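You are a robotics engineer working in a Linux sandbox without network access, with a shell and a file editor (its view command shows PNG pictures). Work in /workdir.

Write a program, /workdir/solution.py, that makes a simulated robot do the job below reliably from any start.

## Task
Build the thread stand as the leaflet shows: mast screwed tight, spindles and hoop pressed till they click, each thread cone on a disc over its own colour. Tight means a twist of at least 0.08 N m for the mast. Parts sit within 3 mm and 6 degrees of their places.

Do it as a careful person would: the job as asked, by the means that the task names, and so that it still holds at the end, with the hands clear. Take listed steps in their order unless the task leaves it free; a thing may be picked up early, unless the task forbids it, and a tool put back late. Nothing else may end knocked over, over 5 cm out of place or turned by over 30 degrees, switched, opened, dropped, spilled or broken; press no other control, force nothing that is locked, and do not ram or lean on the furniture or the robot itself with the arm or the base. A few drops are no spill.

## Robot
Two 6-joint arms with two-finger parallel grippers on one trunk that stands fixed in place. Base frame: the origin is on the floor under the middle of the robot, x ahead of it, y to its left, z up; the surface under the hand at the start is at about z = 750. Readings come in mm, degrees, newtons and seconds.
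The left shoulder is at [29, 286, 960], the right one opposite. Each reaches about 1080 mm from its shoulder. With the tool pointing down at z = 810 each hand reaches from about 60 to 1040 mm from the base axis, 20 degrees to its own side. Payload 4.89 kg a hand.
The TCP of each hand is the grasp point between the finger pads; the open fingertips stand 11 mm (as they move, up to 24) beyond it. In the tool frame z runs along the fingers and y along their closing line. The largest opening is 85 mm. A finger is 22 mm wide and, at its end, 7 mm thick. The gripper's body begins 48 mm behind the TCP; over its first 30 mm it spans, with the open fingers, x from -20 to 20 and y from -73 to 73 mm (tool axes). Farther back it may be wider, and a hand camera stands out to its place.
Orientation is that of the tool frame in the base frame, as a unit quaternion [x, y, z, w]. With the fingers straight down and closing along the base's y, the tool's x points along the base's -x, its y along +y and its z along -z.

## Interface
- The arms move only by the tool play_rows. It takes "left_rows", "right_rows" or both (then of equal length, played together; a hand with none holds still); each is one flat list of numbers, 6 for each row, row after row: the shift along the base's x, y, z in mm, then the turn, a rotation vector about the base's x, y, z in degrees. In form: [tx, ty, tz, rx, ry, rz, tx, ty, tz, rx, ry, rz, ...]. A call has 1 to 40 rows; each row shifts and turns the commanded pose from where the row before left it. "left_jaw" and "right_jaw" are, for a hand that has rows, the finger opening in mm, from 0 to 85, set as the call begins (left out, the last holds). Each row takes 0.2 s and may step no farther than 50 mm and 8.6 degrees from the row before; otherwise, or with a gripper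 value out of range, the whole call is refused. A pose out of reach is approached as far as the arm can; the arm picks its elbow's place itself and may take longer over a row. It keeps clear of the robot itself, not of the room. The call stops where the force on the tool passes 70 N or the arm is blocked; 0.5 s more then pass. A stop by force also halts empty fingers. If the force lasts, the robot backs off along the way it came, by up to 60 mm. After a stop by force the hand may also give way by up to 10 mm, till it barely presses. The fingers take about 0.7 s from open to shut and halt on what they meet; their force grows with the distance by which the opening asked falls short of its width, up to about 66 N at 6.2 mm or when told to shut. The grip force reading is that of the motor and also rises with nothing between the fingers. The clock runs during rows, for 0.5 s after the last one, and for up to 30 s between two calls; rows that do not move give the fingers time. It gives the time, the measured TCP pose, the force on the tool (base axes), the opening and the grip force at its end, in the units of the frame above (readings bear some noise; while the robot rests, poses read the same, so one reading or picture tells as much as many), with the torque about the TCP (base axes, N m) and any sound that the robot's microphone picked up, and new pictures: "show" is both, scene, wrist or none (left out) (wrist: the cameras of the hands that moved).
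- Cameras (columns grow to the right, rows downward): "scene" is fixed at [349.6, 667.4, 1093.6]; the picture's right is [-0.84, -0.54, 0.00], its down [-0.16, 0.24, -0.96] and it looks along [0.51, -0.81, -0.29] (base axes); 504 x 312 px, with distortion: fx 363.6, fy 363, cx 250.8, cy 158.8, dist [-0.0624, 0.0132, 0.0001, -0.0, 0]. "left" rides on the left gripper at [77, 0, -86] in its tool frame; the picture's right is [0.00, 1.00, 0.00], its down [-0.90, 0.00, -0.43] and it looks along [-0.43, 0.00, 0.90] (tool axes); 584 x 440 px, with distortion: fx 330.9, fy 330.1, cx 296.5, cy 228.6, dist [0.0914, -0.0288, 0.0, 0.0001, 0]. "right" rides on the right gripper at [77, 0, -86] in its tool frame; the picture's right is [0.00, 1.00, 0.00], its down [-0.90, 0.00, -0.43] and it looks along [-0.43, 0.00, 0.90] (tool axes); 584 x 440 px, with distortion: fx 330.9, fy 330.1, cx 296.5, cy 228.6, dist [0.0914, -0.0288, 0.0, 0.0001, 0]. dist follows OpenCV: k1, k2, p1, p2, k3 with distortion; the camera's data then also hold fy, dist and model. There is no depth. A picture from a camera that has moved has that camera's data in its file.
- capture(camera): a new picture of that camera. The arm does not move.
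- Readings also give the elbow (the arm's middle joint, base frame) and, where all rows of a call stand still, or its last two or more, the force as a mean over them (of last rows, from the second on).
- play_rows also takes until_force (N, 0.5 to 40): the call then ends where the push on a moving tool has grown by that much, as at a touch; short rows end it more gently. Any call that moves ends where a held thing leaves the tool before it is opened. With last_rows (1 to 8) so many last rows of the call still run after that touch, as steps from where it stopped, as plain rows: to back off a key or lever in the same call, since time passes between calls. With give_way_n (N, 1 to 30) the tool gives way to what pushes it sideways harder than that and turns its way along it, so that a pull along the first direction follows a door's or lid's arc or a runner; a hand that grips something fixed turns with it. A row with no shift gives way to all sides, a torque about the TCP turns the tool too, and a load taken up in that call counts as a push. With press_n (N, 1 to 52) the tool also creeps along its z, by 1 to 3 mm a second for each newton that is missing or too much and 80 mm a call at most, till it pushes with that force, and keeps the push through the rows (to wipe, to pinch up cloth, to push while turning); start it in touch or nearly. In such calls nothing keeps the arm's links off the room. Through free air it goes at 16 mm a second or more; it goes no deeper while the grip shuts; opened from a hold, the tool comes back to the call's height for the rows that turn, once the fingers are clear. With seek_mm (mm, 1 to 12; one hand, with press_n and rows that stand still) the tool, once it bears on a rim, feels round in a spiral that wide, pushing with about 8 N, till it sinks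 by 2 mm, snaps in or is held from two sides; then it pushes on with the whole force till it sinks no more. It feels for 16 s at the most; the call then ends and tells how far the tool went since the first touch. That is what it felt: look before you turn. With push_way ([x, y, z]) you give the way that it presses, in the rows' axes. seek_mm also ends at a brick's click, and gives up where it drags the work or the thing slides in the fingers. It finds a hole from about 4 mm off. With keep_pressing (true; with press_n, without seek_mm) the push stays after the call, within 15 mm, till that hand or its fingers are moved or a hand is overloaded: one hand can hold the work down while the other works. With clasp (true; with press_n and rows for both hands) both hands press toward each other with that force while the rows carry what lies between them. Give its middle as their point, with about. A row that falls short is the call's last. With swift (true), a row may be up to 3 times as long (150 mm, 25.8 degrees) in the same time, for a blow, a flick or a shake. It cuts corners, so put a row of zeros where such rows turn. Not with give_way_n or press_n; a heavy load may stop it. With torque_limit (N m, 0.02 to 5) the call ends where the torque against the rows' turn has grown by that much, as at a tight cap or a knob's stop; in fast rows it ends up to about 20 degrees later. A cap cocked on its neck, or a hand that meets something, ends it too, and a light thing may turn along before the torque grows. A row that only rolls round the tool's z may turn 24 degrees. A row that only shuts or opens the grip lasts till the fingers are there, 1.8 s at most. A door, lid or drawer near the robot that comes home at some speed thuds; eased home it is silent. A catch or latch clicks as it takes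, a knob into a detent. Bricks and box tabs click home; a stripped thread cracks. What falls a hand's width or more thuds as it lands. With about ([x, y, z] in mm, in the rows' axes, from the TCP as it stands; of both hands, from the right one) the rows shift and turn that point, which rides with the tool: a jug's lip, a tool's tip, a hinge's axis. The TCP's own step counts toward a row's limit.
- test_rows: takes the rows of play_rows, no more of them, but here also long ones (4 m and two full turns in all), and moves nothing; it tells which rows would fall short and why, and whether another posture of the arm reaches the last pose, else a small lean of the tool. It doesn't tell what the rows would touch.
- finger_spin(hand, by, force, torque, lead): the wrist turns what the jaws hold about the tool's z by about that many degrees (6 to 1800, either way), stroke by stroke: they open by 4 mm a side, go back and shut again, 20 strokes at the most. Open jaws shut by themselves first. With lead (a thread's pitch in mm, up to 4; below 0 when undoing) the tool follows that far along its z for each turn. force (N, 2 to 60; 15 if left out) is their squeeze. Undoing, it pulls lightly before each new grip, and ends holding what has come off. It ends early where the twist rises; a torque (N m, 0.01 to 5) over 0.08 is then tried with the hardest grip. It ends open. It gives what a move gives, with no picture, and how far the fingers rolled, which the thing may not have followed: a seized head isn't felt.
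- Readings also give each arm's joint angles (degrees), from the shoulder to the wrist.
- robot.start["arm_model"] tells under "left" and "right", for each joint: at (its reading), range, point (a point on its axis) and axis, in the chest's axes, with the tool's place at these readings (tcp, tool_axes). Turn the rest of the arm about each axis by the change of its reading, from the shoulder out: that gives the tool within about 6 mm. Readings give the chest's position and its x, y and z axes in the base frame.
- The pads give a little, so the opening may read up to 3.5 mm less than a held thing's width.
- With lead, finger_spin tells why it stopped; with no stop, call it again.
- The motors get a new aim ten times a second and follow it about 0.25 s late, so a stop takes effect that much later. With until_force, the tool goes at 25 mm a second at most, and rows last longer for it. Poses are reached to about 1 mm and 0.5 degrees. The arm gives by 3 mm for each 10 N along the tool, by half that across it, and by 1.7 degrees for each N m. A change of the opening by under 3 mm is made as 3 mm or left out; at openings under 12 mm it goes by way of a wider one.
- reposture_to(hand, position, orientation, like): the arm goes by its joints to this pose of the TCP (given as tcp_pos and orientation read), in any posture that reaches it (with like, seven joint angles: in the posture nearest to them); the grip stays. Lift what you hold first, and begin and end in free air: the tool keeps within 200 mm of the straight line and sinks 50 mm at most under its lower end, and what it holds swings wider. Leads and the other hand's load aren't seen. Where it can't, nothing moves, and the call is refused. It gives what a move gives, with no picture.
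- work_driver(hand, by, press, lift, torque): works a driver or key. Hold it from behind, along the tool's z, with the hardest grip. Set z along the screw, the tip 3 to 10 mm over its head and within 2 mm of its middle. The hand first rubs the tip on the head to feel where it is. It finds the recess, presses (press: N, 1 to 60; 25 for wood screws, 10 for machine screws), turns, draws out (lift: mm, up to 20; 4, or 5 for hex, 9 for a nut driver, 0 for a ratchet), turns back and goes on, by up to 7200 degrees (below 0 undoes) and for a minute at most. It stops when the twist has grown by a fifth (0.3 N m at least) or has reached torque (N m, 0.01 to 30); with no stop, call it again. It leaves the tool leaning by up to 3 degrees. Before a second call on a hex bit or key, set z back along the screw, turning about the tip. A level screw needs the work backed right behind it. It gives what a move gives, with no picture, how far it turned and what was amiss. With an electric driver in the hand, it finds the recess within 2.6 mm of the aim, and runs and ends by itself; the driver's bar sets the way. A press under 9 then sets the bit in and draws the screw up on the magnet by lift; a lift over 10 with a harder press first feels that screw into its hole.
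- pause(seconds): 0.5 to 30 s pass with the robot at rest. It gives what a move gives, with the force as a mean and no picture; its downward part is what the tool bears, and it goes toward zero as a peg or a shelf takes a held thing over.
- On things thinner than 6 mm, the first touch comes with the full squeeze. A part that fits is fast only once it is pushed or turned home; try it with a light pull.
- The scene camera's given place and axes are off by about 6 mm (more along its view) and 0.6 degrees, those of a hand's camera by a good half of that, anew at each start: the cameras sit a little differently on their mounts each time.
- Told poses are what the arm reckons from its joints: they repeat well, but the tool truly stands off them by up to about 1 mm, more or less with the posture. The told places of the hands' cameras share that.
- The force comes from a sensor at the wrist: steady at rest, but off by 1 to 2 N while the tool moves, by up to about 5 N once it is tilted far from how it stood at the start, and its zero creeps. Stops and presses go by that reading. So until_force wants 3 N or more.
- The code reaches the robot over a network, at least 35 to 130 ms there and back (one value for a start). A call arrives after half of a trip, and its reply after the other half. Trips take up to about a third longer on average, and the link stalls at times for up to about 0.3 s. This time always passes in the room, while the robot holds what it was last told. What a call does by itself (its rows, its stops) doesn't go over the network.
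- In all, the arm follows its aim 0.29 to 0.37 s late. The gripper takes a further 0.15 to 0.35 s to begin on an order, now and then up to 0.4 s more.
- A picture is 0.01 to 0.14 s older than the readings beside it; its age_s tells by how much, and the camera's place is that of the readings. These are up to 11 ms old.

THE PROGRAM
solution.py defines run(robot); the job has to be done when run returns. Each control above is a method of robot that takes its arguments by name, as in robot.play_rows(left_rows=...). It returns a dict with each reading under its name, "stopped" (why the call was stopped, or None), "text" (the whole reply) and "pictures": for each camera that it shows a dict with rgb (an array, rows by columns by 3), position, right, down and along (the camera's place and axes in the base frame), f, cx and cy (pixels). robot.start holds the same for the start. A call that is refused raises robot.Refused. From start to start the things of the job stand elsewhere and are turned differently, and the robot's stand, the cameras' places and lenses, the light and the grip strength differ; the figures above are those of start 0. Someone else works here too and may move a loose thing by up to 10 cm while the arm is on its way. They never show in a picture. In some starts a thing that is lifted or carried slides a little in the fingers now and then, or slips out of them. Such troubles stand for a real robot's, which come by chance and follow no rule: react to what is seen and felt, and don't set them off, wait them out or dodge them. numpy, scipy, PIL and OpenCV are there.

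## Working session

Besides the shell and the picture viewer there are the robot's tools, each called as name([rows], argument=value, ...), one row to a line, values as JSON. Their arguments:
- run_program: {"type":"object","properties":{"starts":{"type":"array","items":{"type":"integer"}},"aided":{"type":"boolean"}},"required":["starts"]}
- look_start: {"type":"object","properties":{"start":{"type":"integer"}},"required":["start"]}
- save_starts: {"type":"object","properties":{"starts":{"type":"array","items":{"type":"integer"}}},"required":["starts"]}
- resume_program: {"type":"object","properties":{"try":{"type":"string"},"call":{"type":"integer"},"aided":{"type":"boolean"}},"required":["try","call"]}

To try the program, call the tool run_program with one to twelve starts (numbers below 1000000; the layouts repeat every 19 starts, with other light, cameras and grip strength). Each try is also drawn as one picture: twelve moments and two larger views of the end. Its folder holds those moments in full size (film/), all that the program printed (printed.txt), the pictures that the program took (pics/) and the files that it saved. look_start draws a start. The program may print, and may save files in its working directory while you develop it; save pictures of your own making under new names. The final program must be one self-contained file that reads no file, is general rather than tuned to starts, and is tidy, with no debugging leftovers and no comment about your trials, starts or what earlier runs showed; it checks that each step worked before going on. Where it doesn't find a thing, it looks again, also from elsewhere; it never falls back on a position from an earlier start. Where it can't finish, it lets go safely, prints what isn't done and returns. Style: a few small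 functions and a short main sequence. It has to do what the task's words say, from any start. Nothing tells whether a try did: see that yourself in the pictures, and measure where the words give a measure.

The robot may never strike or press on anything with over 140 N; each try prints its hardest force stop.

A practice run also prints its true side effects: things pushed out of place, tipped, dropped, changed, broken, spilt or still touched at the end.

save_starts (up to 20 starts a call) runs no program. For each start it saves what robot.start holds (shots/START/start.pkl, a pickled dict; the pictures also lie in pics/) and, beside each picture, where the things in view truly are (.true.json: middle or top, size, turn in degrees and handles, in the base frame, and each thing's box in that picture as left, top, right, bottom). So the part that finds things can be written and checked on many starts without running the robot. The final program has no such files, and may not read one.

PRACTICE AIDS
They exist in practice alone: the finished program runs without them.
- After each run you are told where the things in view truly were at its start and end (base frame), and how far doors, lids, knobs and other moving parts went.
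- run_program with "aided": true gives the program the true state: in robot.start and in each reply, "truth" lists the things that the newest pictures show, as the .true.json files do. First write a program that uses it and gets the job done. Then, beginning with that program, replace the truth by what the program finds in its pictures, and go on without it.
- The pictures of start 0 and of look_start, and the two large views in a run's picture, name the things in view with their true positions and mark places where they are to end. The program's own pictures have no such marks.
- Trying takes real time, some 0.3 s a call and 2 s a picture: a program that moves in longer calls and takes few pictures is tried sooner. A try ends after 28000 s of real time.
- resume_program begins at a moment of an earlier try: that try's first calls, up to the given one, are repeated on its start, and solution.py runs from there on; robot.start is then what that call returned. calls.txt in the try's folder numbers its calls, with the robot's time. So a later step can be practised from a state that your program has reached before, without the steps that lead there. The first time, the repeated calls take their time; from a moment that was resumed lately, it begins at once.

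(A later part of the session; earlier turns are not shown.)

View /workdir/tmp/a.png

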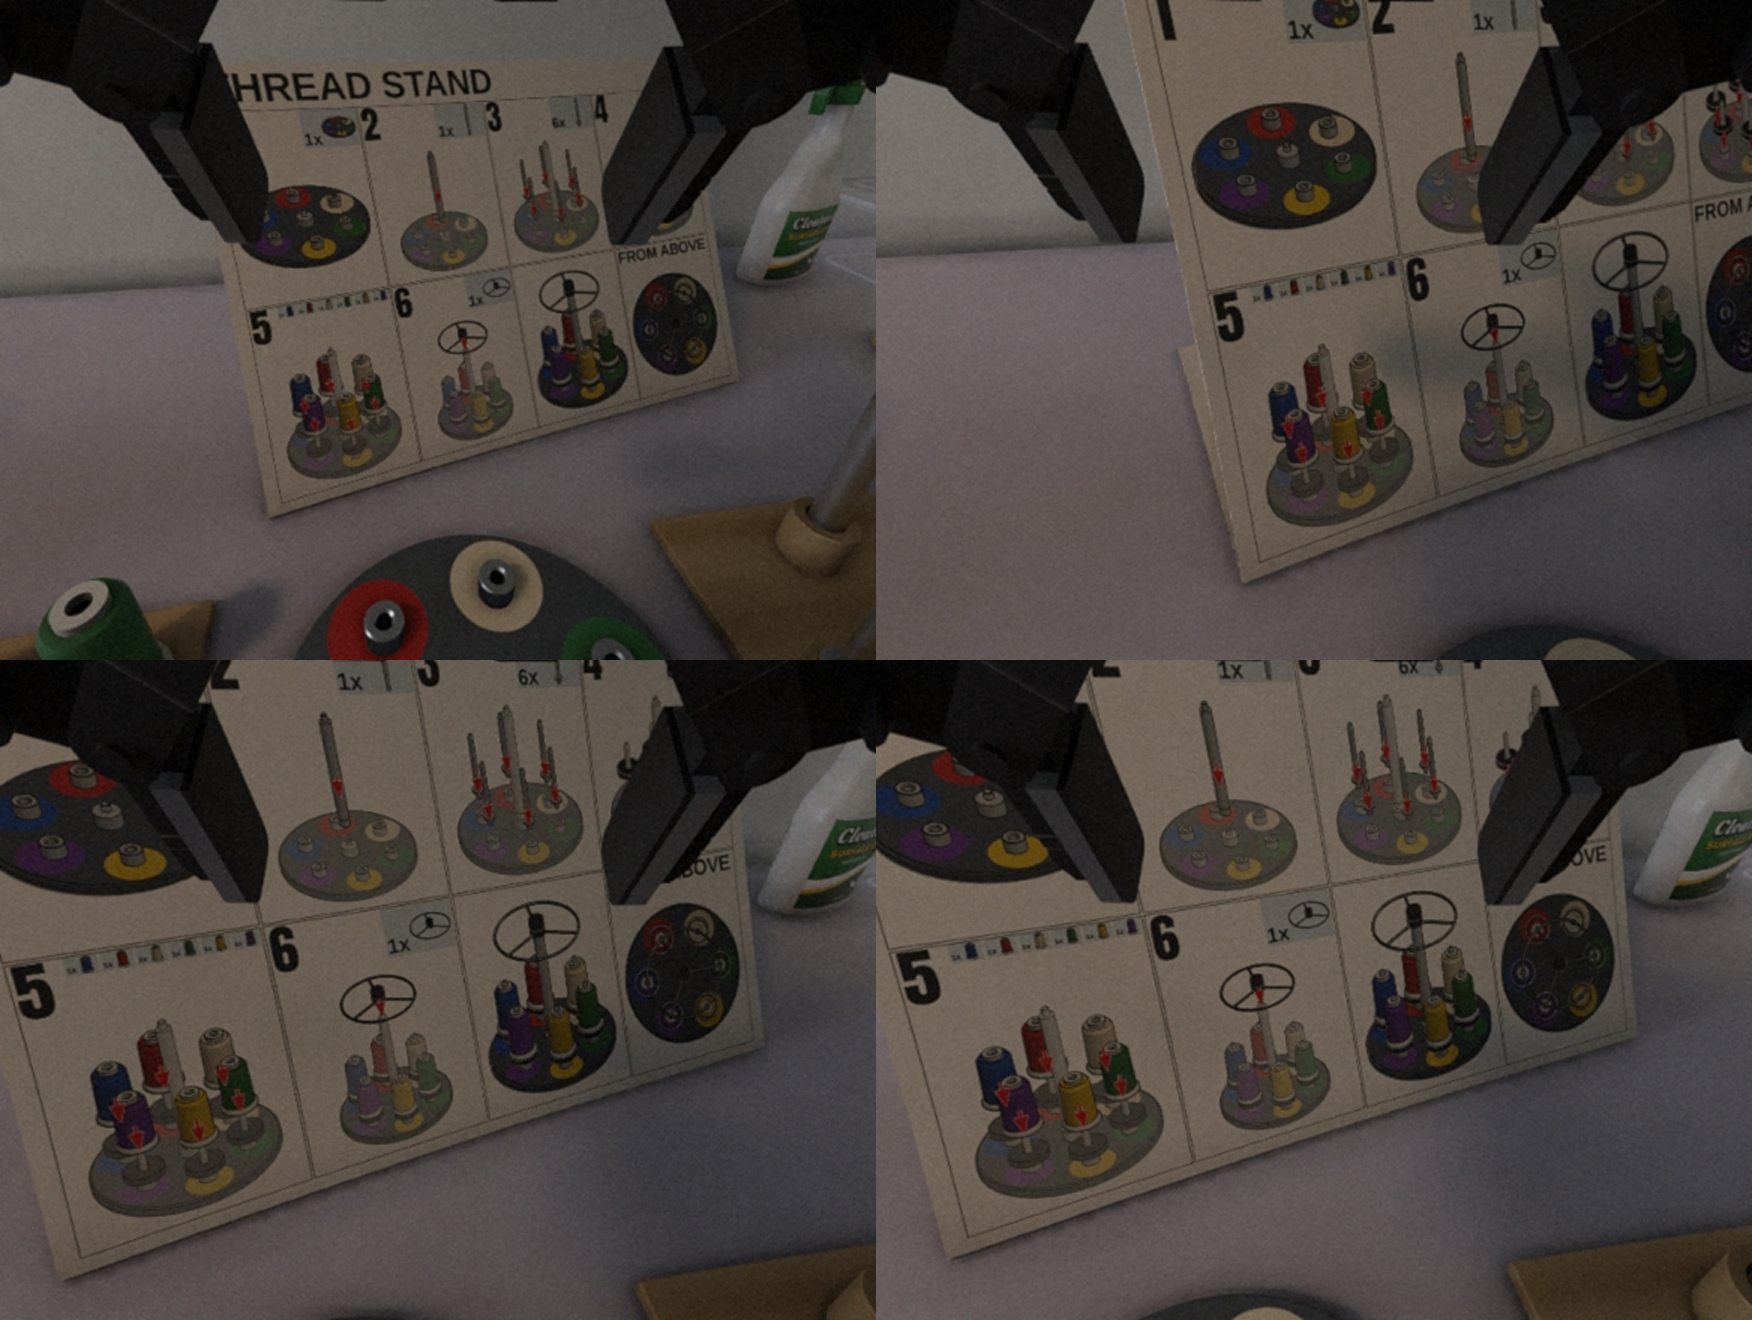

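```bash
cd /workdir; python3 -c "
import cv2,numpy as np,glob
P='runs/003_start0/pics/'
f=[P+x+'.png' for x in ['006_left','011_right','013_right','015_right']]
ims=[cv2.resize(cv2.convertScaleAbs(cv2.imread(x)[::-1,::-1],alpha=1.5),None,fx=1.5,fy=1.5,interpolation=cv2.INTER_CUBIC) for x in f]
ims[0]=cv2.resize(cv2.convertScaleAbs(cv2.imread(P+'007_left.png')[::-1,::-1],alpha=1.5),None,fx=1.5,fy=1.5,interpolation=cv2.INTER_CUBIC)
cv2.imwrite('tmp/a.png',np.vstack([np.hstack(ims[:2]),np.hstack(ims[2:])]))
"; for i in 006_left 007_left 010_right 011_right 013_right 014_right 015_right; do cat runs/003_start0/pics/$i.json | cut -c1-150; echo; done
```

```text
{"position": [827.6, -59.4, 990.9], "right": [0.1732, 0.9849, -0.0076], "down": [0.5796, -0.0957, 0.8093], "along": [0.7963, -0.1446, -0.5874], "f": 3

{"position": [684.5, -33.7, 911.9], "right": [0.0009, 1.0, 0.0014], "down": [0.7059, -0.0016, 0.7083], "along": [0.7083, 0.0003, -0.7059], "f": 330.9,

{"position": [661.5, -252.1, 1149.3], "right": [0.003, 1.0, 0.0023], "down": [0.9066, -0.0036, 0.422], "along": [0.422, 0.0008, -0.9066], "f": 330.9, 

{"position": [636.1, -249.7, 1030.2], "right": [-0.0038, 1.0, -0.0022], "down": [0.4997, 0.0038, 0.8662], "along": [0.8662, 0.0021, -0.4997], "f": 330

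{"position": [601.5, -250.6, 895.3], "right": [-0.004, 1.0, -0.0015], "down": [0.4985, 0.0033, 0.8669], "along": [0.8669, 0.0027, -0.4985], "f": 330.9

{"position": [565.9, -309.8, 961.6], "right": [0.0025, 1.0, 0.0012], "down": [0.9058, -0.0028, 0.4237], "along": [0.4237, 0.0002, -0.9058], "f": 330.9

{"position": [487.3, -310.3, 895.5], "right": [0.0042, 1.0, -0.0011], "down": [0.5721, -0.0015, 0.8202], "along": [0.8202, -0.0041, -0.5721], "f": 330
```

View /workdir/tmp/a.png

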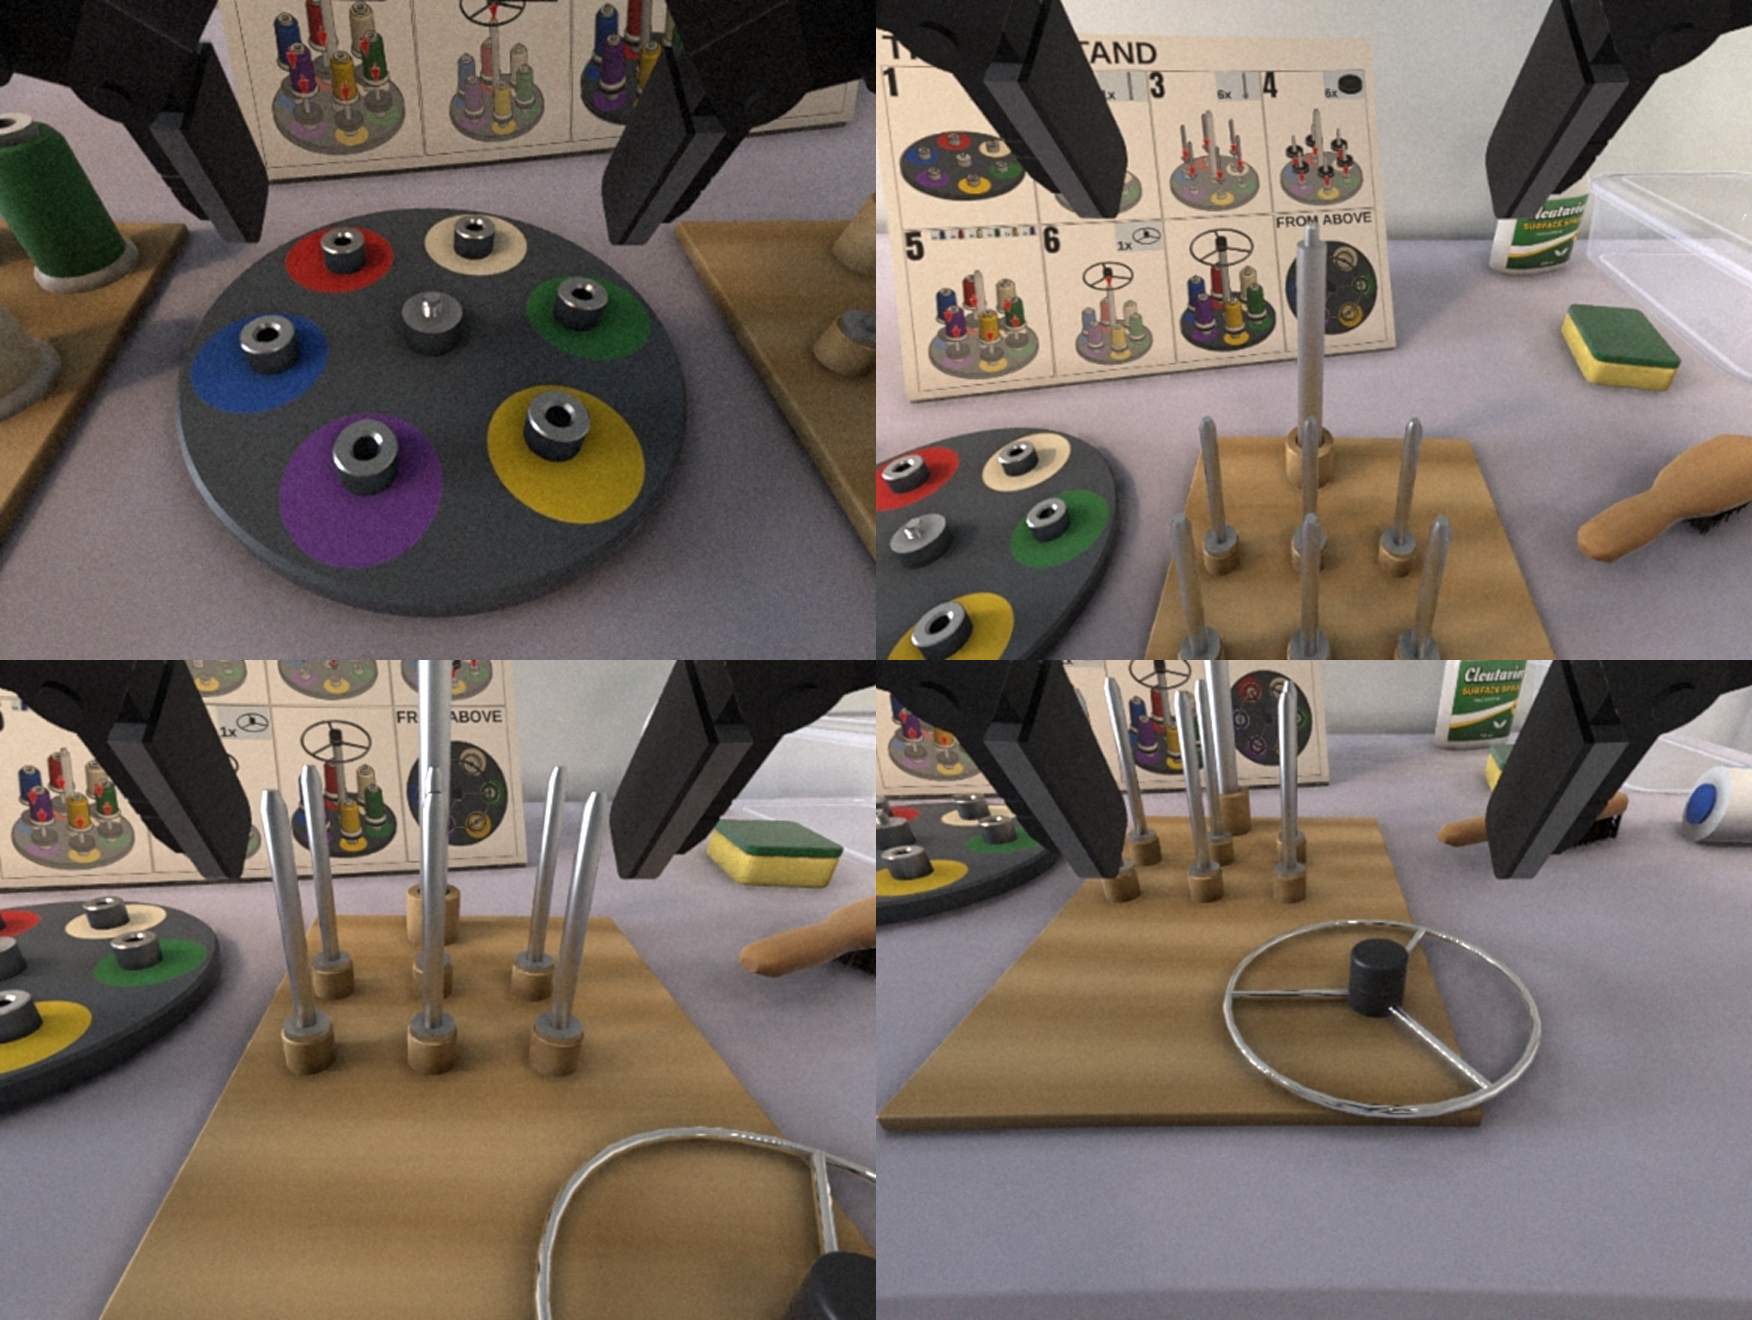

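```bash
mkdir -p /workdir/dev; cd /workdir; cat > dev/vt.py <<'EOF'
import numpy as np, cv2, json
def load(path):
    d=json.load(open(path+'.json')); d['rgb']=cv2.imread(path+'.png')[:,:,::-1].copy()
    return d
class C:
    def __init__(s,d):
        s.p=np.array(d['position'],float); s.R=np.array([d['right'],d['down'],d['along']],float)
        s.K=np.array([[d['f'],0,d['cx']],[0,d['fy'],d['cy']],[0,0,1]]); s.dist=np.array(d['dist'],float); s.rgb=d['rgb']
    def proj(s,P):
        q=(np.atleast_2d(P)-s.p)@s.R.T
        return cv2.projectPoints(q,np.zeros(3),np.zeros(3),s.K,s.dist)[0][:,0]
    def ray(s,uv):
        n=cv2.undistortPoints(np.array(uv,float).reshape(-1,1,2),s.K,s.dist)[:,0]
        r=np.c_[n,np.ones(len(n))]@s.R
        return r/np.linalg.norm(r,axis=1,keepdims=True)
    def onz(s,uv,z):
        r=s.ray(uv); return s.p+r*((z-s.p[2])/r[:,2])[:,None]
    def onx(s,uv,x):
        r=s.ray(uv); return s.p+r*((x-s.p[0])/r[:,0])[:,None]
    def plane(s,o,a,b,w,h,sc):
        """orthographic resample: origin o, right a, up b"""
        X,Y=np.meshgrid(np.arange(w*sc)/sc,h-np.arange(h*sc)/sc)
        P=np.array(o)+X.reshape(-1,1)*np.array(a)+Y.reshape(-1,1)*np.array(b)
        uv=s.proj(P).reshape(X.shape+(2,)).astype(np.float32)
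        return cv2.remap(s.rgb,uv[...,0],uv[...,1],cv2.INTER_CUBIC)
def save(n,rgb): cv2.imwrite(n,np.ascontiguousarray(rgb[:,:,::-1]))
def grid(im,sc,x0,y1,step=10,sx=1):
    im=im.copy(); h,w=im.shape[:2]
    for k in range(0,int(w/sc)+1,step):
        cv2.line(im,(int(k*sc),0),(int(k*sc),8),(255,255,0),1); cv2.putText(im,str(int(x0+sx*k)),(int(k*sc)+1,20),0,0.35,(255,255,0),1)
    for k in range(0,int(h/sc)+1,step):
        cv2.line(im,(0,int(k*sc)),(8,int(k*sc)),(255,255,0),1); cv2.putText(im,str(int(y1-k)),(10,int(k*sc)+4),0,0.35,(255,255,0),1)
    return im
EOF
cat > solution.py <<'EOF'
import numpy as np, os, sys, pickle
from scipy.spatial.transform import Rotation as Rot
DOWN = Rot.from_quat([0,1,0,0])
def E(ax,a): return Rot.from_euler(ax,a,degrees=True)
def run(robot):
    st = {'r': robot.start}
    cmd={h:(np.array(robot.start[h+'_tcp_pos']),Rot.from_quat(robot.start[h+'_orientation'])) for h in ('left','right')}
    def go(h, p, R, step=45, jaw=None, **kw):
        p0,R0=cmd[h]
        d = np.array(p)-p0; w = (R*R0.inv()).as_rotvec(degrees=True)
        n = int(max(1, np.ceil(np.linalg.norm(d)/step), np.ceil(np.linalg.norm(w)/8)))
        rows = (list(d/n)+list(w/n))*n+[0]*18
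        if jaw is not None: kw[h+'_jaw']=jaw
        r = robot.play_rows(**{h+'_rows':[float(x) for x in rows]}, **kw)
        st['r']=r; cmd[h]=(np.array(p,float),R)
        if r['stopped'] or np.linalg.norm(np.array(r[h+'_tcp_pos'])-p)>8:
            cmd[h]=(np.array(r[h+'_tcp_pos']),Rot.from_quat(r[h+'_orientation'])); print(r['text'])
        print(h, np.round(p,1), r[h+'_tcp_pos'], r[h+'_orientation'], r['stopped'], r['clock'], r[h+'_ft_force'], r[h+'_grip_width'], r[h+'_finger_force'])
        return r
    def look(h, target, dist, pitch, yaw=0, **kw):
        R = E('z',yaw)*E('y',-(pitch-25.5))*DOWN
        along = R.apply([-0.43,0,0.903])
        p = np.array(target)-dist*along - R.apply([77,0,-86])
        return go(h,p,R,show='wrist',**kw)
    # one hand looks at the other
    go('left',[560,330,1100],DOWN)
    go('right',[600,-150,1000],DOWN)
    look('left',[600,-150,1080],400,90,-90)
    go('right',[600,-150,1000],E('z',90)*DOWN); robot.capture(camera='left')
    go('right',[600,-150,1000],E('z',90)*DOWN,jaw=42); robot.capture(camera='left')
    go('right',[600,-150,1000],E('z',90)*DOWN,jaw=8); robot.capture(camera='left')
    go('right',[600,-150,1000],E('z',-90)*DOWN,jaw=20); robot.capture(camera='left')
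    go('left',[560,400,1100],DOWN)
    go('right',[650,-100,1000],DOWN,jaw=85)
    for yaw in (0,90,-90,):
        look('right',[826,-34,775],250,20,yaw)
    look('right',[826,-34,775],250,25.5,0)
    go('right',[826,-34,850],E('z',-19+30)*DOWN,jaw=45,show='wrist')
    go('right',[826,-34,792],E('z',-19+30)*DOWN,step=15,show='wrist')
    go('right',[826,-34,792],E('z',-19+30)*DOWN,jaw=0)
    go('right',[826,-34,792],E('z',-19+30)*DOWN)
    go('right',[826,-34,804],E('z',-19+30)*DOWN,step=4)
    go('right',[700,-34,804],E('z',-19+30+45)*DOWN,step=10)
    go('right',[700,-34,792],E('z',-19+30+45)*DOWN,step=4)
    r=go('right',[700,-34,792],E('z',-19+30+45)*DOWN,jaw=45)
    go('right',[700,-34,950],DOWN,show='both')
    print(r['text'])
EOF
python3 - <<'EOF'
import sys; sys.path.insert(0,'dev')
from vt import *
P='runs/003_start0/pics/'
c=C(load(P+'007_left'))
a=grid(c.plane([716,76,765],[0,-1,0],[1,0,0],220,220,4),4,76,936,20,-1)
c=C(load(P+'013_right'))
b=grid(c.plane([765,-180,750],[0,-1,0],[0,0,1],140,125,7),7,-180,875,10,-1)
b=cv2.copyMakeBorder(b,0,5,0,0,0)
save('tmp/a.png',cv2.convertScaleAbs(np.hstack([a,b]),alpha=1.4))
EOF
```

```text
(no output)
```

View /workdir/tmp/a.png

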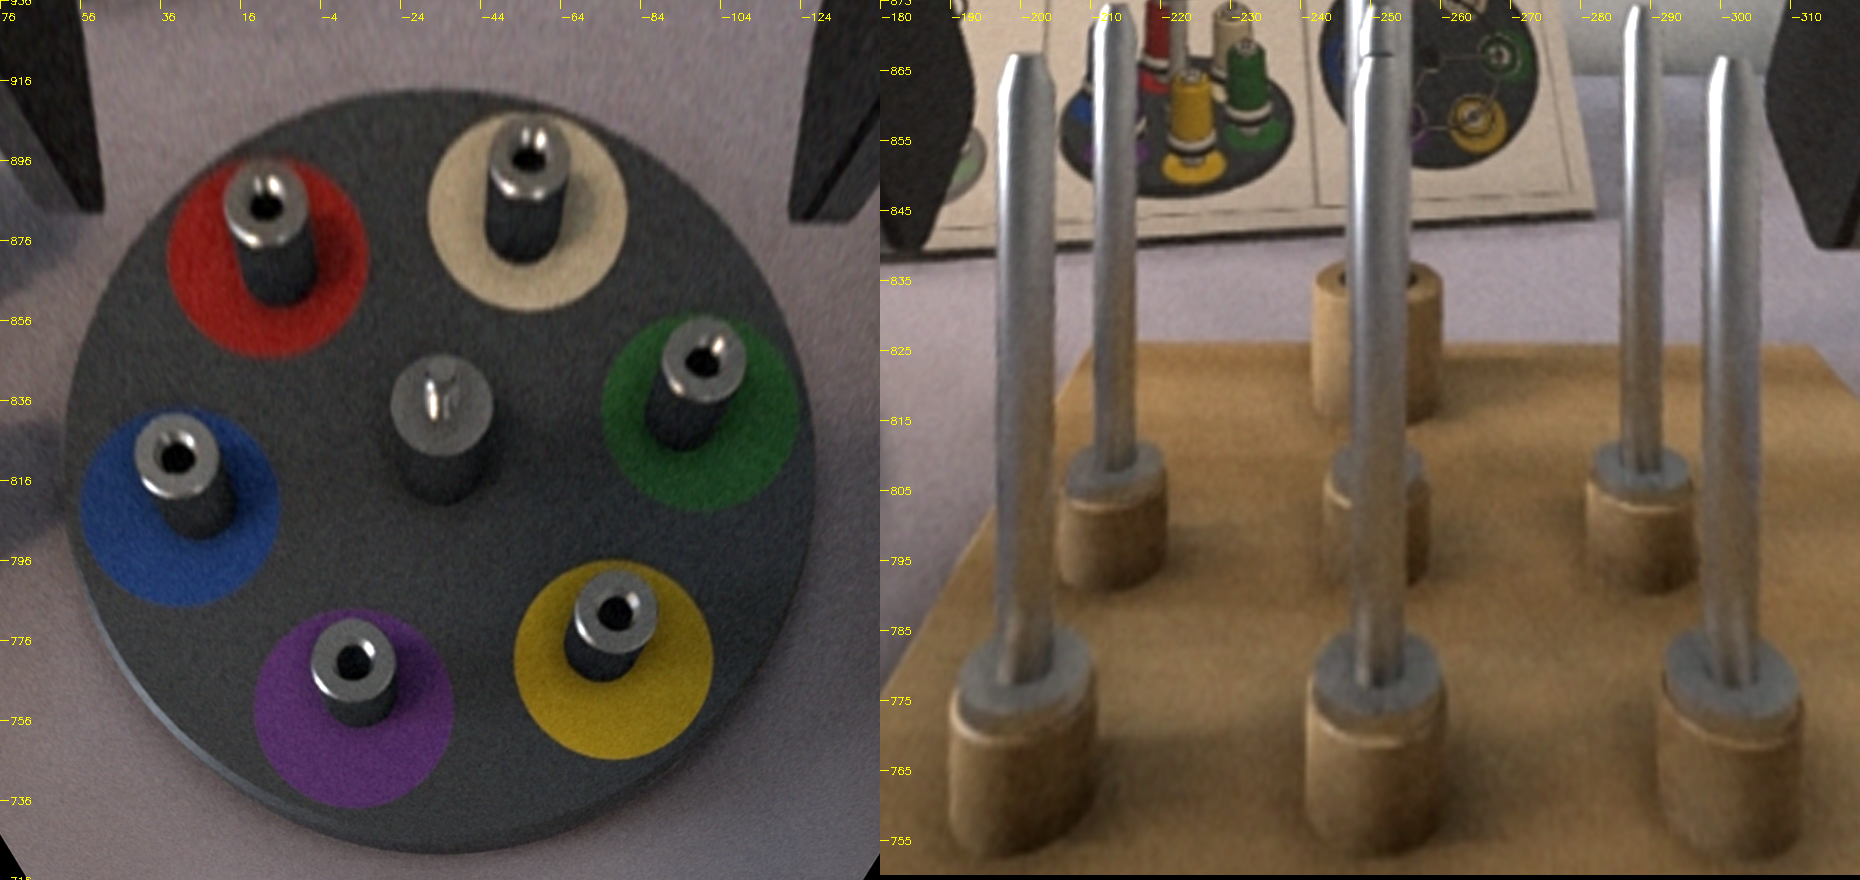

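```bash
cd /workdir; sed -i 's/,792\]/,789]/g; s/,804\]/,801]/g' solution.py
```

```text
(no output)
```

run_program(starts=[0], aided=true)

```text
start 0: the program ran to its end; ended at 65 s after 26 calls; force stops 0; side effects: none; picture: runs/004_start0/film.png
truly, at the start (base frame, mm): thread stand base middle [826.0, -34.0, 768.0], turned -79.0 degrees; cone disc middle [650.0, 268.0, 763.0], turned -90.0 degrees; purple thread cone middle [877.0, 200.0, 792.0], turned -90.0 degrees; cone disc middle [650.0, 200.0, 763.0], turned -90.0 degrees; yellow thread cone middle [805.0, 268.0, 792.0], turned -90.0 degrees; cone disc middle [635.0, 126.0, 763.0], turned 176.0 degrees; green thread cone middle [877.0, 132.0, 792.0], turned -90.0 degrees; cone disc middle [712.0, 277.0, 763.0], turned -155.0 degrees; cream thread cone middle [805.0, 132.0, 792.0], turned -90.0 degrees; cone disc middle [722.0, 200.0, 763.0], turned -90.0 degrees; red thread cone middle [860.0, 283.0, 792.0], turned 86.0 degrees; cone disc middle [722.0, 132.0, 763.0], turned -90.0 degrees; blue thread cone middle [805.0, 200.0, 792.0], turned -90.0 degrees; spindle middle [765.0, -200.0, 813.0], turned -90.0 degrees; spindle middle [765.0, -250.0, 813.0], turned -90.0 degrees; spindle middle [765.0, -300.0, 813.0], turned -90.0 degrees
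truly, at the end (base frame, mm): thread stand base middle [700.0, -34.0, 768.0], turned -34.0 degrees; cone disc middle [650.0, 268.0, 763.0], turned -90.0 degrees; purple thread cone middle [877.0, 200.0, 792.0], turned -90.0 degrees; cone disc middle [650.0, 200.0, 763.0], turned -90.0 degrees; yellow thread cone middle [805.0, 268.0, 792.0], turned -90.0 degrees; cone disc middle [635.0, 126.0, 763.0], turned 176.0 degrees; green thread cone middle [877.0, 132.0, 792.0], turned -90.0 degrees; cone disc middle [712.0, 277.0, 763.0], turned -155.0 degrees; cream thread cone middle [805.0, 132.0, 792.0], turned -90.0 degrees; cone disc middle [722.0, 200.0, 763.0], turned -90.0 degrees; red thread cone middle [860.0, 283.0, 792.0], turned 86.0 degrees; cone disc middle [722.0, 132.0, 763.0], turned -90.0 degrees; blue thread cone middle [805.0, 200.0, 792.0], turned -90.0 degrees; spindle middle [765.0, -200.0, 813.0], turned -90.0 degrees; spindle middle [765.0, -250.0, 813.0], turned -90.0 degrees; spindle middle [765.0, -300.0, 813.0], turned -90.0 degrees
 19.5 0.1
left [ 560  400 1100] [559.7, 399.8, 1099.9] [-0.001, 1.0, -0.001, -0.001] None 26.4 [0.1, 0.1, 0.4] 85.3 0.1
right [ 650 -100 1000] [650.6, -99.3, 1000.6] [0.001, 1.0, 0.0, -0.001] None 30.1 [-0.5, 0.5, -0.7] 84.8 0.1
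right [809. -34. 917.] [809.6, -33.7, 916.9] [0.001, 0.999, 0.001, -0.048] None 32.4 [-0.8, 0.2, 0.3] 85.3 0.0
right [826. -51. 917.] [826.3, -50.3, 917.0] [-0.705, 0.707, -0.036, -0.036] None 36.0 [-0.6, 0.4, 0.3] 84.8 0.1
right [826. -17. 917.] [826.3, -15.8, 917.1] [0.706, 0.706, 0.035, -0.033] None 41.9 [-0.5, 0.5, -0.2] 84.8 0.1
right [795.5 -34.  914.8] [796.0, -32.5, 914.4] [0.001, 1.0, 0.0, -0.001] None 45.6 [-0.4, 0.2, -0.3] 84.8 0.0
right [826 -34 850] [826.8, -33.1, 850.0] [-0.094, 0.996, 0.001, 0.001] None 47.3 [-0.4, 0.8, 0.0] 44.7 0.0
right [826 -34 789] [826.7, -33.0, 788.9] [-0.094, 0.996, 0.001, 0.001] None 49.5 [-0.7, 0.1, 0.4] 44.7 0.0
right [826 -34 789] [827.0, -34.2, 789.2] [-0.094, 0.996, 0.0, 0.001] None 51.6 [-0.9, -3.0, 0.6] 23.9 65.8
right [826 -34 789] [827.0, -34.2, 789.2] [-0.094, 0.996, 0.0, 0.001] None 53.0 [-0.7, -2.6, 1.1] 23.9 66.3
right [826 -34 801] [827.1, -32.8, 793.4] [-0.094, 0.996, 0.001, 0.001] None 54.9 [-0.5, 0.4, -22.4] 23.9 65.7
right [700 -34 801] [700.6, -33.1, 800.1] [-0.466, 0.885, 0.001, -0.004] None 58.8 [-0.5, 0.4, -23.4] 23.9 65.9
right [700 -34 789] [700.8, -33.0, 789.1] [-0.466, 0.885, 0.0, -0.002] None 60.6 [-0.4, 0.0, -20.6] 23.9 65.8
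right [700 -34 789] [700.5, -32.5, 788.6] [-0.466, 0.885, 0.001, 0.002] None 62.5 [-0.6, 0.4, 0.4] 45.2 0.1
right [700 -34 950] [700.4, -32.7, 950.4] [0.003, 1.0, 0.001, -0.003] None 65.2 [-0.7, 0.0, -0.2] 45.2 0.0
clock: 62.5
left_tcp_pos: [560.0, 399.6, 1099.9]
left_orientation: [-0.001, 1.0, -0.002, -0.001]
left_ft_force: [0.3, 0.4, 0.7]
left_mean force: [0.1, 0.19, 0.61]
left_moment: [-0.05, 0.05, -0.01]
left_grip_width: 85.3
left_finger_force: 0.1
left_joint angles: [-13.3, -1.0, 0.0, 97.3, 96.2, 89.9, -13.2]
left_elbow: [54.2, 411.1, 1385.1]
right_tcp_pos: [700.5, -32.5, 788.6]
right_orientation: [-0.466, 0.885, 0.001, 0.002]
right_ft_force: [-0.6, 0.4, 0.4]
right_mean force: [-0.89, 0.08, -2.27]
right_moment: [-0.06, -0.08, 0.01]
right_grip_width: 45.2
right_finger_force: 0.1
right_joint angles: [20.8, 47.0, 0.0, 77.1, 124.3, 89.9, -34.7]
right_elbow: [347.9, -303.0, 1249.9]
right joints allow a turn about the tool's z of: [210.0, -140.0]
chest position: [-0.1, 0.1, 959.9]
chest axes: [[1.0, 0.0, 0.0], [0.0, 1.0, 0.0], [0.0, 0.0, 1.0]]
```

```bash
cd /workdir; ls runs/004_start0/pics/*.png | xargs -n1 basename | tr '\n' ' '; python3 - <<'EOF'
import sys,glob; sys.path.insert(0,'dev')
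from vt import *
f=sorted(glob.glob('runs/004_start0/pics/*_left.png'))[1:6]
ims=[]
for x in [f[0],f[1],f[2],f[3]]:
    c=C(load(x[:-4]))
    im=c.plane([730,-150,960],[-1,0,0],[0,0,1],260,300,1.7)
    im=np.clip(255*(im/255.)**0.55,0,255).astype(np.uint8)
    ims.append(grid(im,1.7,130,260,20,-1))
save('tmp/a.png',np.hstack(ims))
EOF
```

```text
000_left.png 000_right.png 000_scene.png 003_left.png 006_left.png 009_left.png 011_left.png 014_left.png 018_right.png 019_right.png 021_right.png 023_right.png 024_right.png 026_right.png 035_right.png 035_scene.png 
```

View /workdir/tmp/a.png

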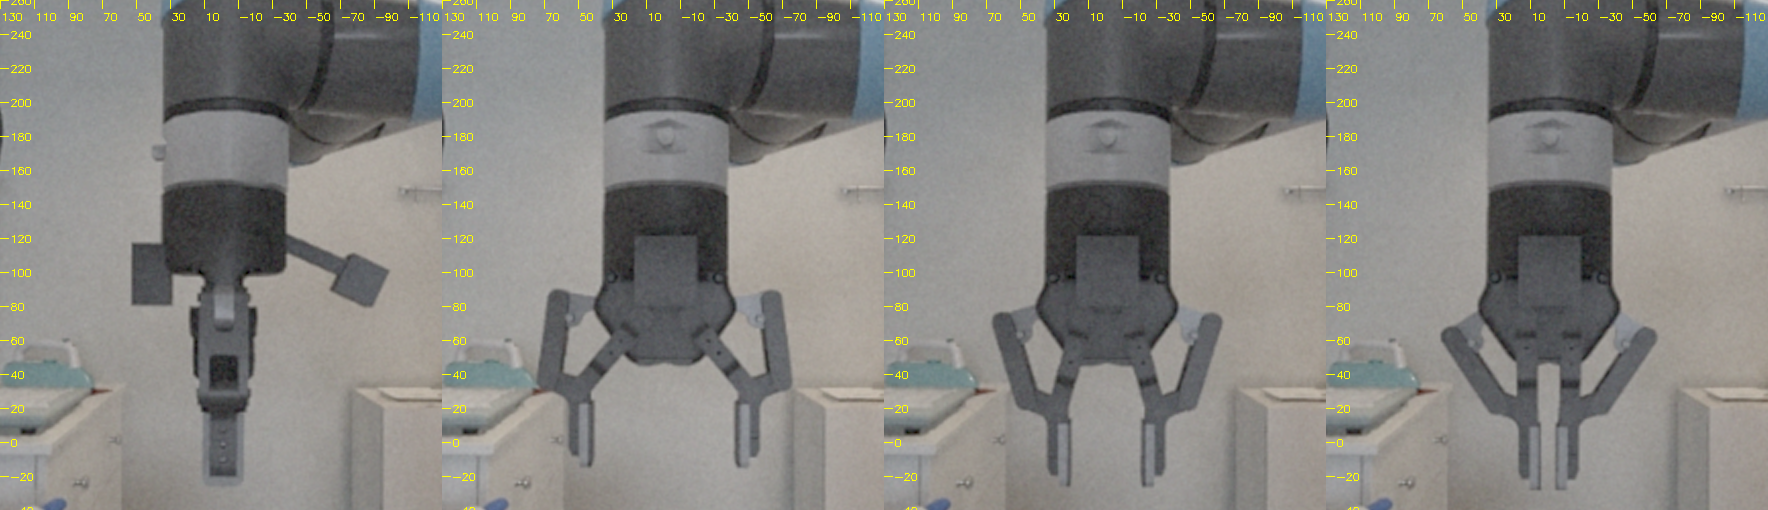

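```bash
cd /workdir; cat > dev/fit0.py <<'EOF'
import numpy as np, cv2, json
from scipy.spatial.transform import Rotation as Rot
from scipy.optimize import least_squares
from scipy.ndimage import gaussian_filter1d
UP=np.array([0,0,1.])
def unit(v): return v/np.linalg.norm(v,axis=-1,keepdims=True)
class View:
    def __init__(s,d,fix=None):
        s.d=d; s.fix=np.zeros(6) if fix is None else fix
        s.img=cv2.GaussianBlur(d['rgb'].astype(np.float32),(0,0),0.7)
        s.set(s.fix)
    def set(s,fix):
        R=Rot.from_matrix([s.d['right'],s.d['down'],s.d['along']]).as_matrix()
        s.p=np.array(s.d['position'])+fix[:3]@R; s.R=Rot.from_rotvec(fix[3:6],degrees=True).as_matrix()@R
    def proj(s,P):
        q=(P-s.p)@s.R.T; n=q[...,:2]/np.maximum(q[...,2:],1); r2=np.minimum((n*n).sum(-1,keepdims=True),2.5)
        k=s.d['dist']
        return n*(1+k[0]*r2+k[1]*r2*r2)*[s.d['f'],s.d['fy']]+[s.d['cx'],s.d['cy']]
    def sample(s,uv,img=None):
        uv=uv.astype(np.float32)
        return cv2.remap(s.img if img is None else img,uv[...,0],uv[...,1],cv2.INTER_CUBIC,borderMode=cv2.BORDER_REPLICATE)
def frame(a):
    u=unit(np.cross(a,[0.31,0.95,0.02])); return u,np.cross(a,u)
def ring(c,r,n=36,a=UP):
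    u,v=frame(a); t=np.linspace(0,2*np.pi,n,endpoint=False)[:,None]
    return np.array(c)+r*(np.cos(t)*u+np.sin(t)*v), -np.sin(t)*u+np.cos(t)*v
def arc(view,c,r,near,n=16,a=UP,span=70):
    w=view.p-c; u=unit(w-(w@a)*a)*(1 if near else -1); v=np.cross(a,u); t=np.radians(np.linspace(-span,span,n))[:,None]
    return np.array(c)+r*(np.cos(t)*u+np.sin(t)*v), -np.sin(t)*u+np.cos(t)*v
def sides(view,c,z0,r0,z1,r1,n=10,a=UP):
    P=[];T=[]
    z=np.linspace(z0,z1,n)[:,None]; r=np.linspace(r0,r1,n)[:,None]
    w=view.p-c; h=w@a; w=w-h*a; D=np.linalg.norm(w); u=w/D; v=np.cross(a,u)
    cs=np.clip((r0+(r1-r0)/(z1-z0)*(h-z0))/D,-1,1); sn=np.sqrt(1-cs*cs)
    for s in (1,-1):
        e=cs*u+s*sn*v
        P.append(c+z*a+r*e); T.append(np.tile(unit((z1-z0)*a+(r1-r0)*e),(n,1)))
    return np.vstack(P),np.vstack(T)
def join(l): return np.vstack([x[0] for x in l]),np.vstack([x[1] for x in l])
def search(view,P,T,reach):
    uv=view.proj(P); t=unit(view.proj(P+0.1*T)-uv); n=t[:,::-1]*[1,-1]
    s=np.arange(-reach-1,reach+1.01,0.5)
    prof=view.sample(uv[:,None]+s[None,:,None]*n[:,None])+view.sample((uv+t*1.2)[:,None]+s[None,:,None]*n[:,None])+view.sample((uv-t*1.2)[:,None]+s[None,:,None]*n[:,None])
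    g=np.linalg.norm(prof[:,2:]-prof[:,:-2],axis=2)/3; s=s[1:-1]
    peak=(g[:,1:-1]>=g[:,2:])&(g[:,1:-1]>=g[:,:-2])
    k=np.argmax(g[:,1:-1]*peak*np.exp(-0.5*(s[1:-1]/reach)**2),1)+1; i=np.arange(len(k))
    a,b,c=g[i,k-1],g[i,k],g[i,k+1]
    off=s[k]+0.25*np.clip((a-c)/np.minimum(a-2*b+c,-1e-6),-1,1)
    inside=(uv>3).all(1)&(uv<np.array(view.img.shape[1::-1])-4).all(1)
    w=inside*peak[i,k-1]*np.clip((b-1.5)/5,0,1)
    return uv+off[:,None]*n,n,w
def fit(model,x,views,sigma,reaches=(8,5,3,2,1.5)):
    x0=x=np.array(x,float)
    for reach in reaches:
        obs=[search(v,*model(x,v),reach) for v in views]
        def res(x):
            out=[]
            for v,(uv,n,w) in zip(views,obs):
                P=model(x,v)[0]; out.append(((v.proj(P)-uv)*n).sum(1)*w)
            return np.concatenate(out+[(x-x0)/sigma*0.3])
        r=least_squares(res,x,loss='cauchy',f_scale=reach/4,max_nfev=12); x=r.x
    w=np.concatenate([o[2] for o in obs]); e=r.fun[:len(w)][w>0.5]
    return x,np.median(np.abs(e)),np.mean(np.abs(e)<0.7)
def draw(v,P,sc=3,box=None,gain=1.4):
    im=cv2.resize(cv2.convertScaleAbs(v.d['rgb'],alpha=gain),None,fx=sc,fy=sc,interpolation=cv2.INTER_CUBIC)
    uv=(v.proj(P)+0.5)*sc-0.5
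    for p in uv: cv2.circle(im,(int(round(p[0]*8)),int(round(p[1]*8))),8,(0,255,255),-1,cv2.LINE_AA,3)
    if box:
        lo=np.maximum(uv.min(0)-box,0).astype(int); hi=(uv.max(0)+box).astype(int); im=im[lo[1]:hi[1],lo[0]:hi[0]]
    return im
def tile(ims,cols=None):
    cols=cols or len(ims); h=max(i.shape[0] for i in ims); w=max(i.shape[1] for i in ims)
    ims=[cv2.copyMakeBorder(i,0,h-i.shape[0],0,w-i.shape[1],0) for i in ims]
    while len(ims)%cols: ims.append(np.zeros_like(ims[0]))
    return np.vstack([np.hstack(ims[i:i+cols]) for i in range(0,len(ims),cols)])
EOF
python3 - <<'EOF'
import sys,glob; sys.path.insert(0,'dev')
from vt import load,save
from fit0 import *
np.set_printoptions(precision=2,suppress=True,linewidth=150)
V=[View(load('runs/004_start0/pics/%s_right'%k)) for k in ['019','021','023','024']]
def m1(x,v):
    v.set(x[:6]); c=x[6:9]; l=[]
    for k in range(6):
        a=np.radians(x[9]+60*k); s=c+x[10]*np.array([np.cos(a),np.sin(a),0])
        l.append(ring(s,x[11],40))
    return join(l)
x,e,q=fit(m1,[0]*6+[826,-34,761,-79,70,26],V,np.array([3]*3+[.4]*3+[10,10,.5,5,3,3]),(10,8,5,3,2,1.5)); print(x,e,q)
def m2(x,v):
    v.set(x[:6]); c=x[6:9]; l=[]
    for k in range(6):
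        a=np.radians(x[9]+60*k); s=c+x[10]*np.array([np.cos(a),np.sin(a),0])
        l+= [ring(s,x[11],40),ring(s+UP*x[12],x[13],20),ring(s+UP*(x[12]-x[14]),x[15],12)]
    l+=[ring(c+UP*x[16],x[17],24),arc(v,c+UP*x[19],x[18],False,40)]
    return join(l)
x,e,q=fit(m2,list(x)+[13,10,1,4,14,12,100,0],V,np.array([3]*3+[.4]*3+[10,10,.05,5,3,3]+[3]*8),(5,3,2,1.5)); print(x,e,q)
save('tmp/a.png',tile([draw(v,m2(x,v)[0],2.6,20) for v in V[:2]]))
EOF
```

```text
[ -0.07  -2.58   5.8   -0.16  -0.05   0.14 826.57 -34.97 761.53 -79.14  68.97  25.98] 0.12274273098668015 0.9903948772678762
[ -0.08  -2.58   5.76  -0.16  -0.05   0.11 826.58 -34.97 761.53 -79.17  68.98  25.99  12.06   8.52  -0.86   5.34  13.77  12.05  99.81  -2.37] 0.16526469698906804 0.8716841455891425
```

View /workdir/tmp/a.png

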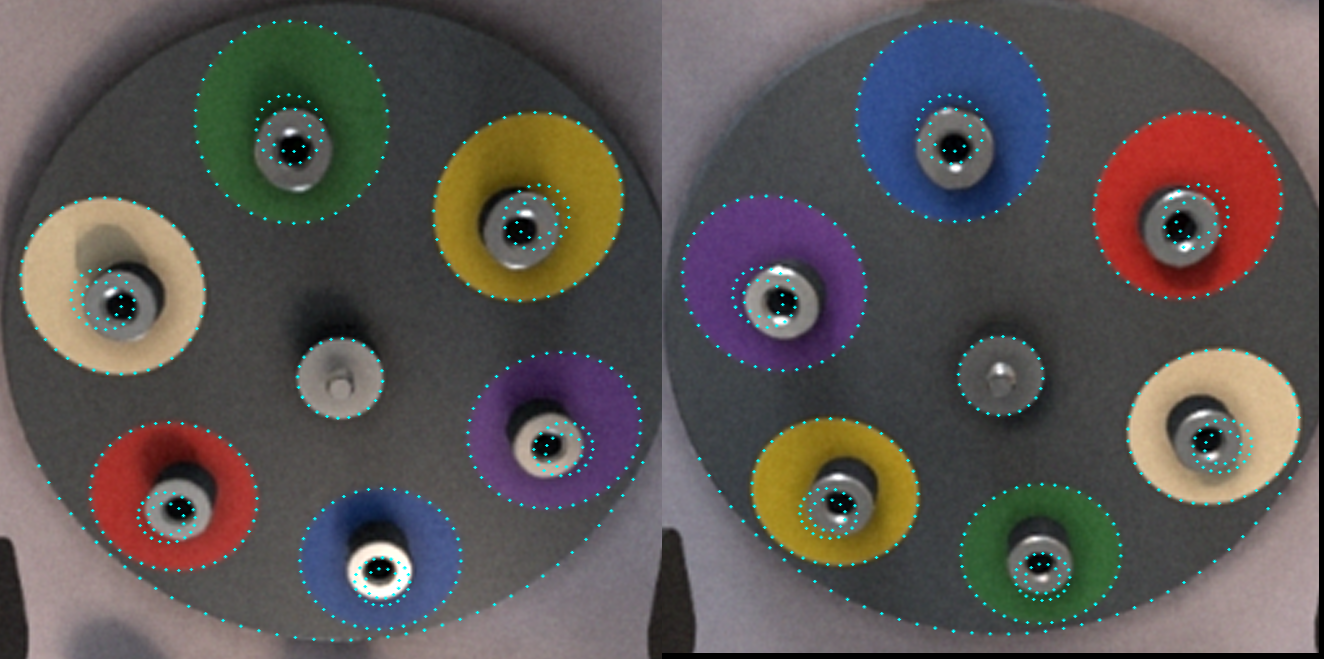

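```bash
cd /workdir; cat > dev/m1.py <<'EOF'
import sys,glob; sys.path.insert(0,'dev')
from vt import load,save,grid
from fit0 import *
np.set_printoptions(precision=2,suppress=True,linewidth=170)
V=[View(load('runs/004_start0/pics/%s_right'%k)) for k in ['019','021','023','024']]
VX=[View(load('runs/003_start0/pics/%s_right'%k)) for k in ['010','011']]
def m2(x,v):
    v.set(x[:6]); c=x[6:9]; l=[]
    for k in range(6):
        a=np.radians(x[9]+60*k); e=np.array([np.cos(a),np.sin(a),0]); s=c+x[20]*e
        l+= [ring(c+x[10]*e,x[11],40),ring(s+UP*x[12],x[13],20),ring(s+UP*(x[12]-x[14]),x[15],12)]
    l+=[ring(c+UP*x[16],x[17],24),arc(v,c+UP*x[19],x[18],False,40)]
    return join(l)
x0=[0,-2.6,5.8,-.16,0,.1,826.6,-35,761.5,-79.1,69,26]+[12,10,1,3.7,14,12,100,-2,65]
for vs in (V,V+VX):
  x,e,q=fit(m2,x0,vs,np.array([3]*3+[.4]*3+[10,10,5,5,3,3]+[3]*9),(4,3,2,1.5)); print(x,e,q)
fix=x[:6]
def plane(v,o,a,b,w,h,sc):
    X,Y=np.meshgrid(np.arange(w*sc)/sc,h-np.arange(h*sc)/sc)
    P=np.array(o)+X[...,None]*np.array(a)+Y[...,None]*np.array(b)
    return cv2.convertScaleAbs(v.sample(v.proj(P),v.d['rgb']),alpha=1.4)
W={k:View(load('runs/003_start0/pics/%s_right'%k),fix) for k in ['000','010','011','013','014','015']}
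a=grid(plane(W['013'],[765.5,-230,750],[0,-1,0],[0,0,1],90,125,6),6,-230,875,10,-1)
b=grid(plane(W['011'],[870,-220,750],[0,-1,0],[0,0,1],60,220,4),4,-220,970,10,-1)
c=grid(plane(W['010'],[560,-150,774],[0,-1,0],[1,0,0],240,350,2.5),2.5,-150,910,20,-1)
save('tmp/a.png',tile([a,b,c]))
EOF
python3 dev/m1.py
```

```text
[ -0.05  -2.69   6.07  -0.16  -0.04   0.06 826.6  -34.94 761.28 -79.22  68.96  25.98  12.94   9.98   0.86   4.07  13.75  12.04  99.81  -2.41  64.  ] 0.15013177996140067 0.9595225739491438
[ -0.22  -1.86   3.91  -0.17  -0.09   0.16 826.52 -34.96 763.33 -79.12  69.04  26.01  13.1   10.     0.78   4.    13.78  12.06  99.67  -2.09  64.02] 0.1610365152679965 0.9470198675496688
```

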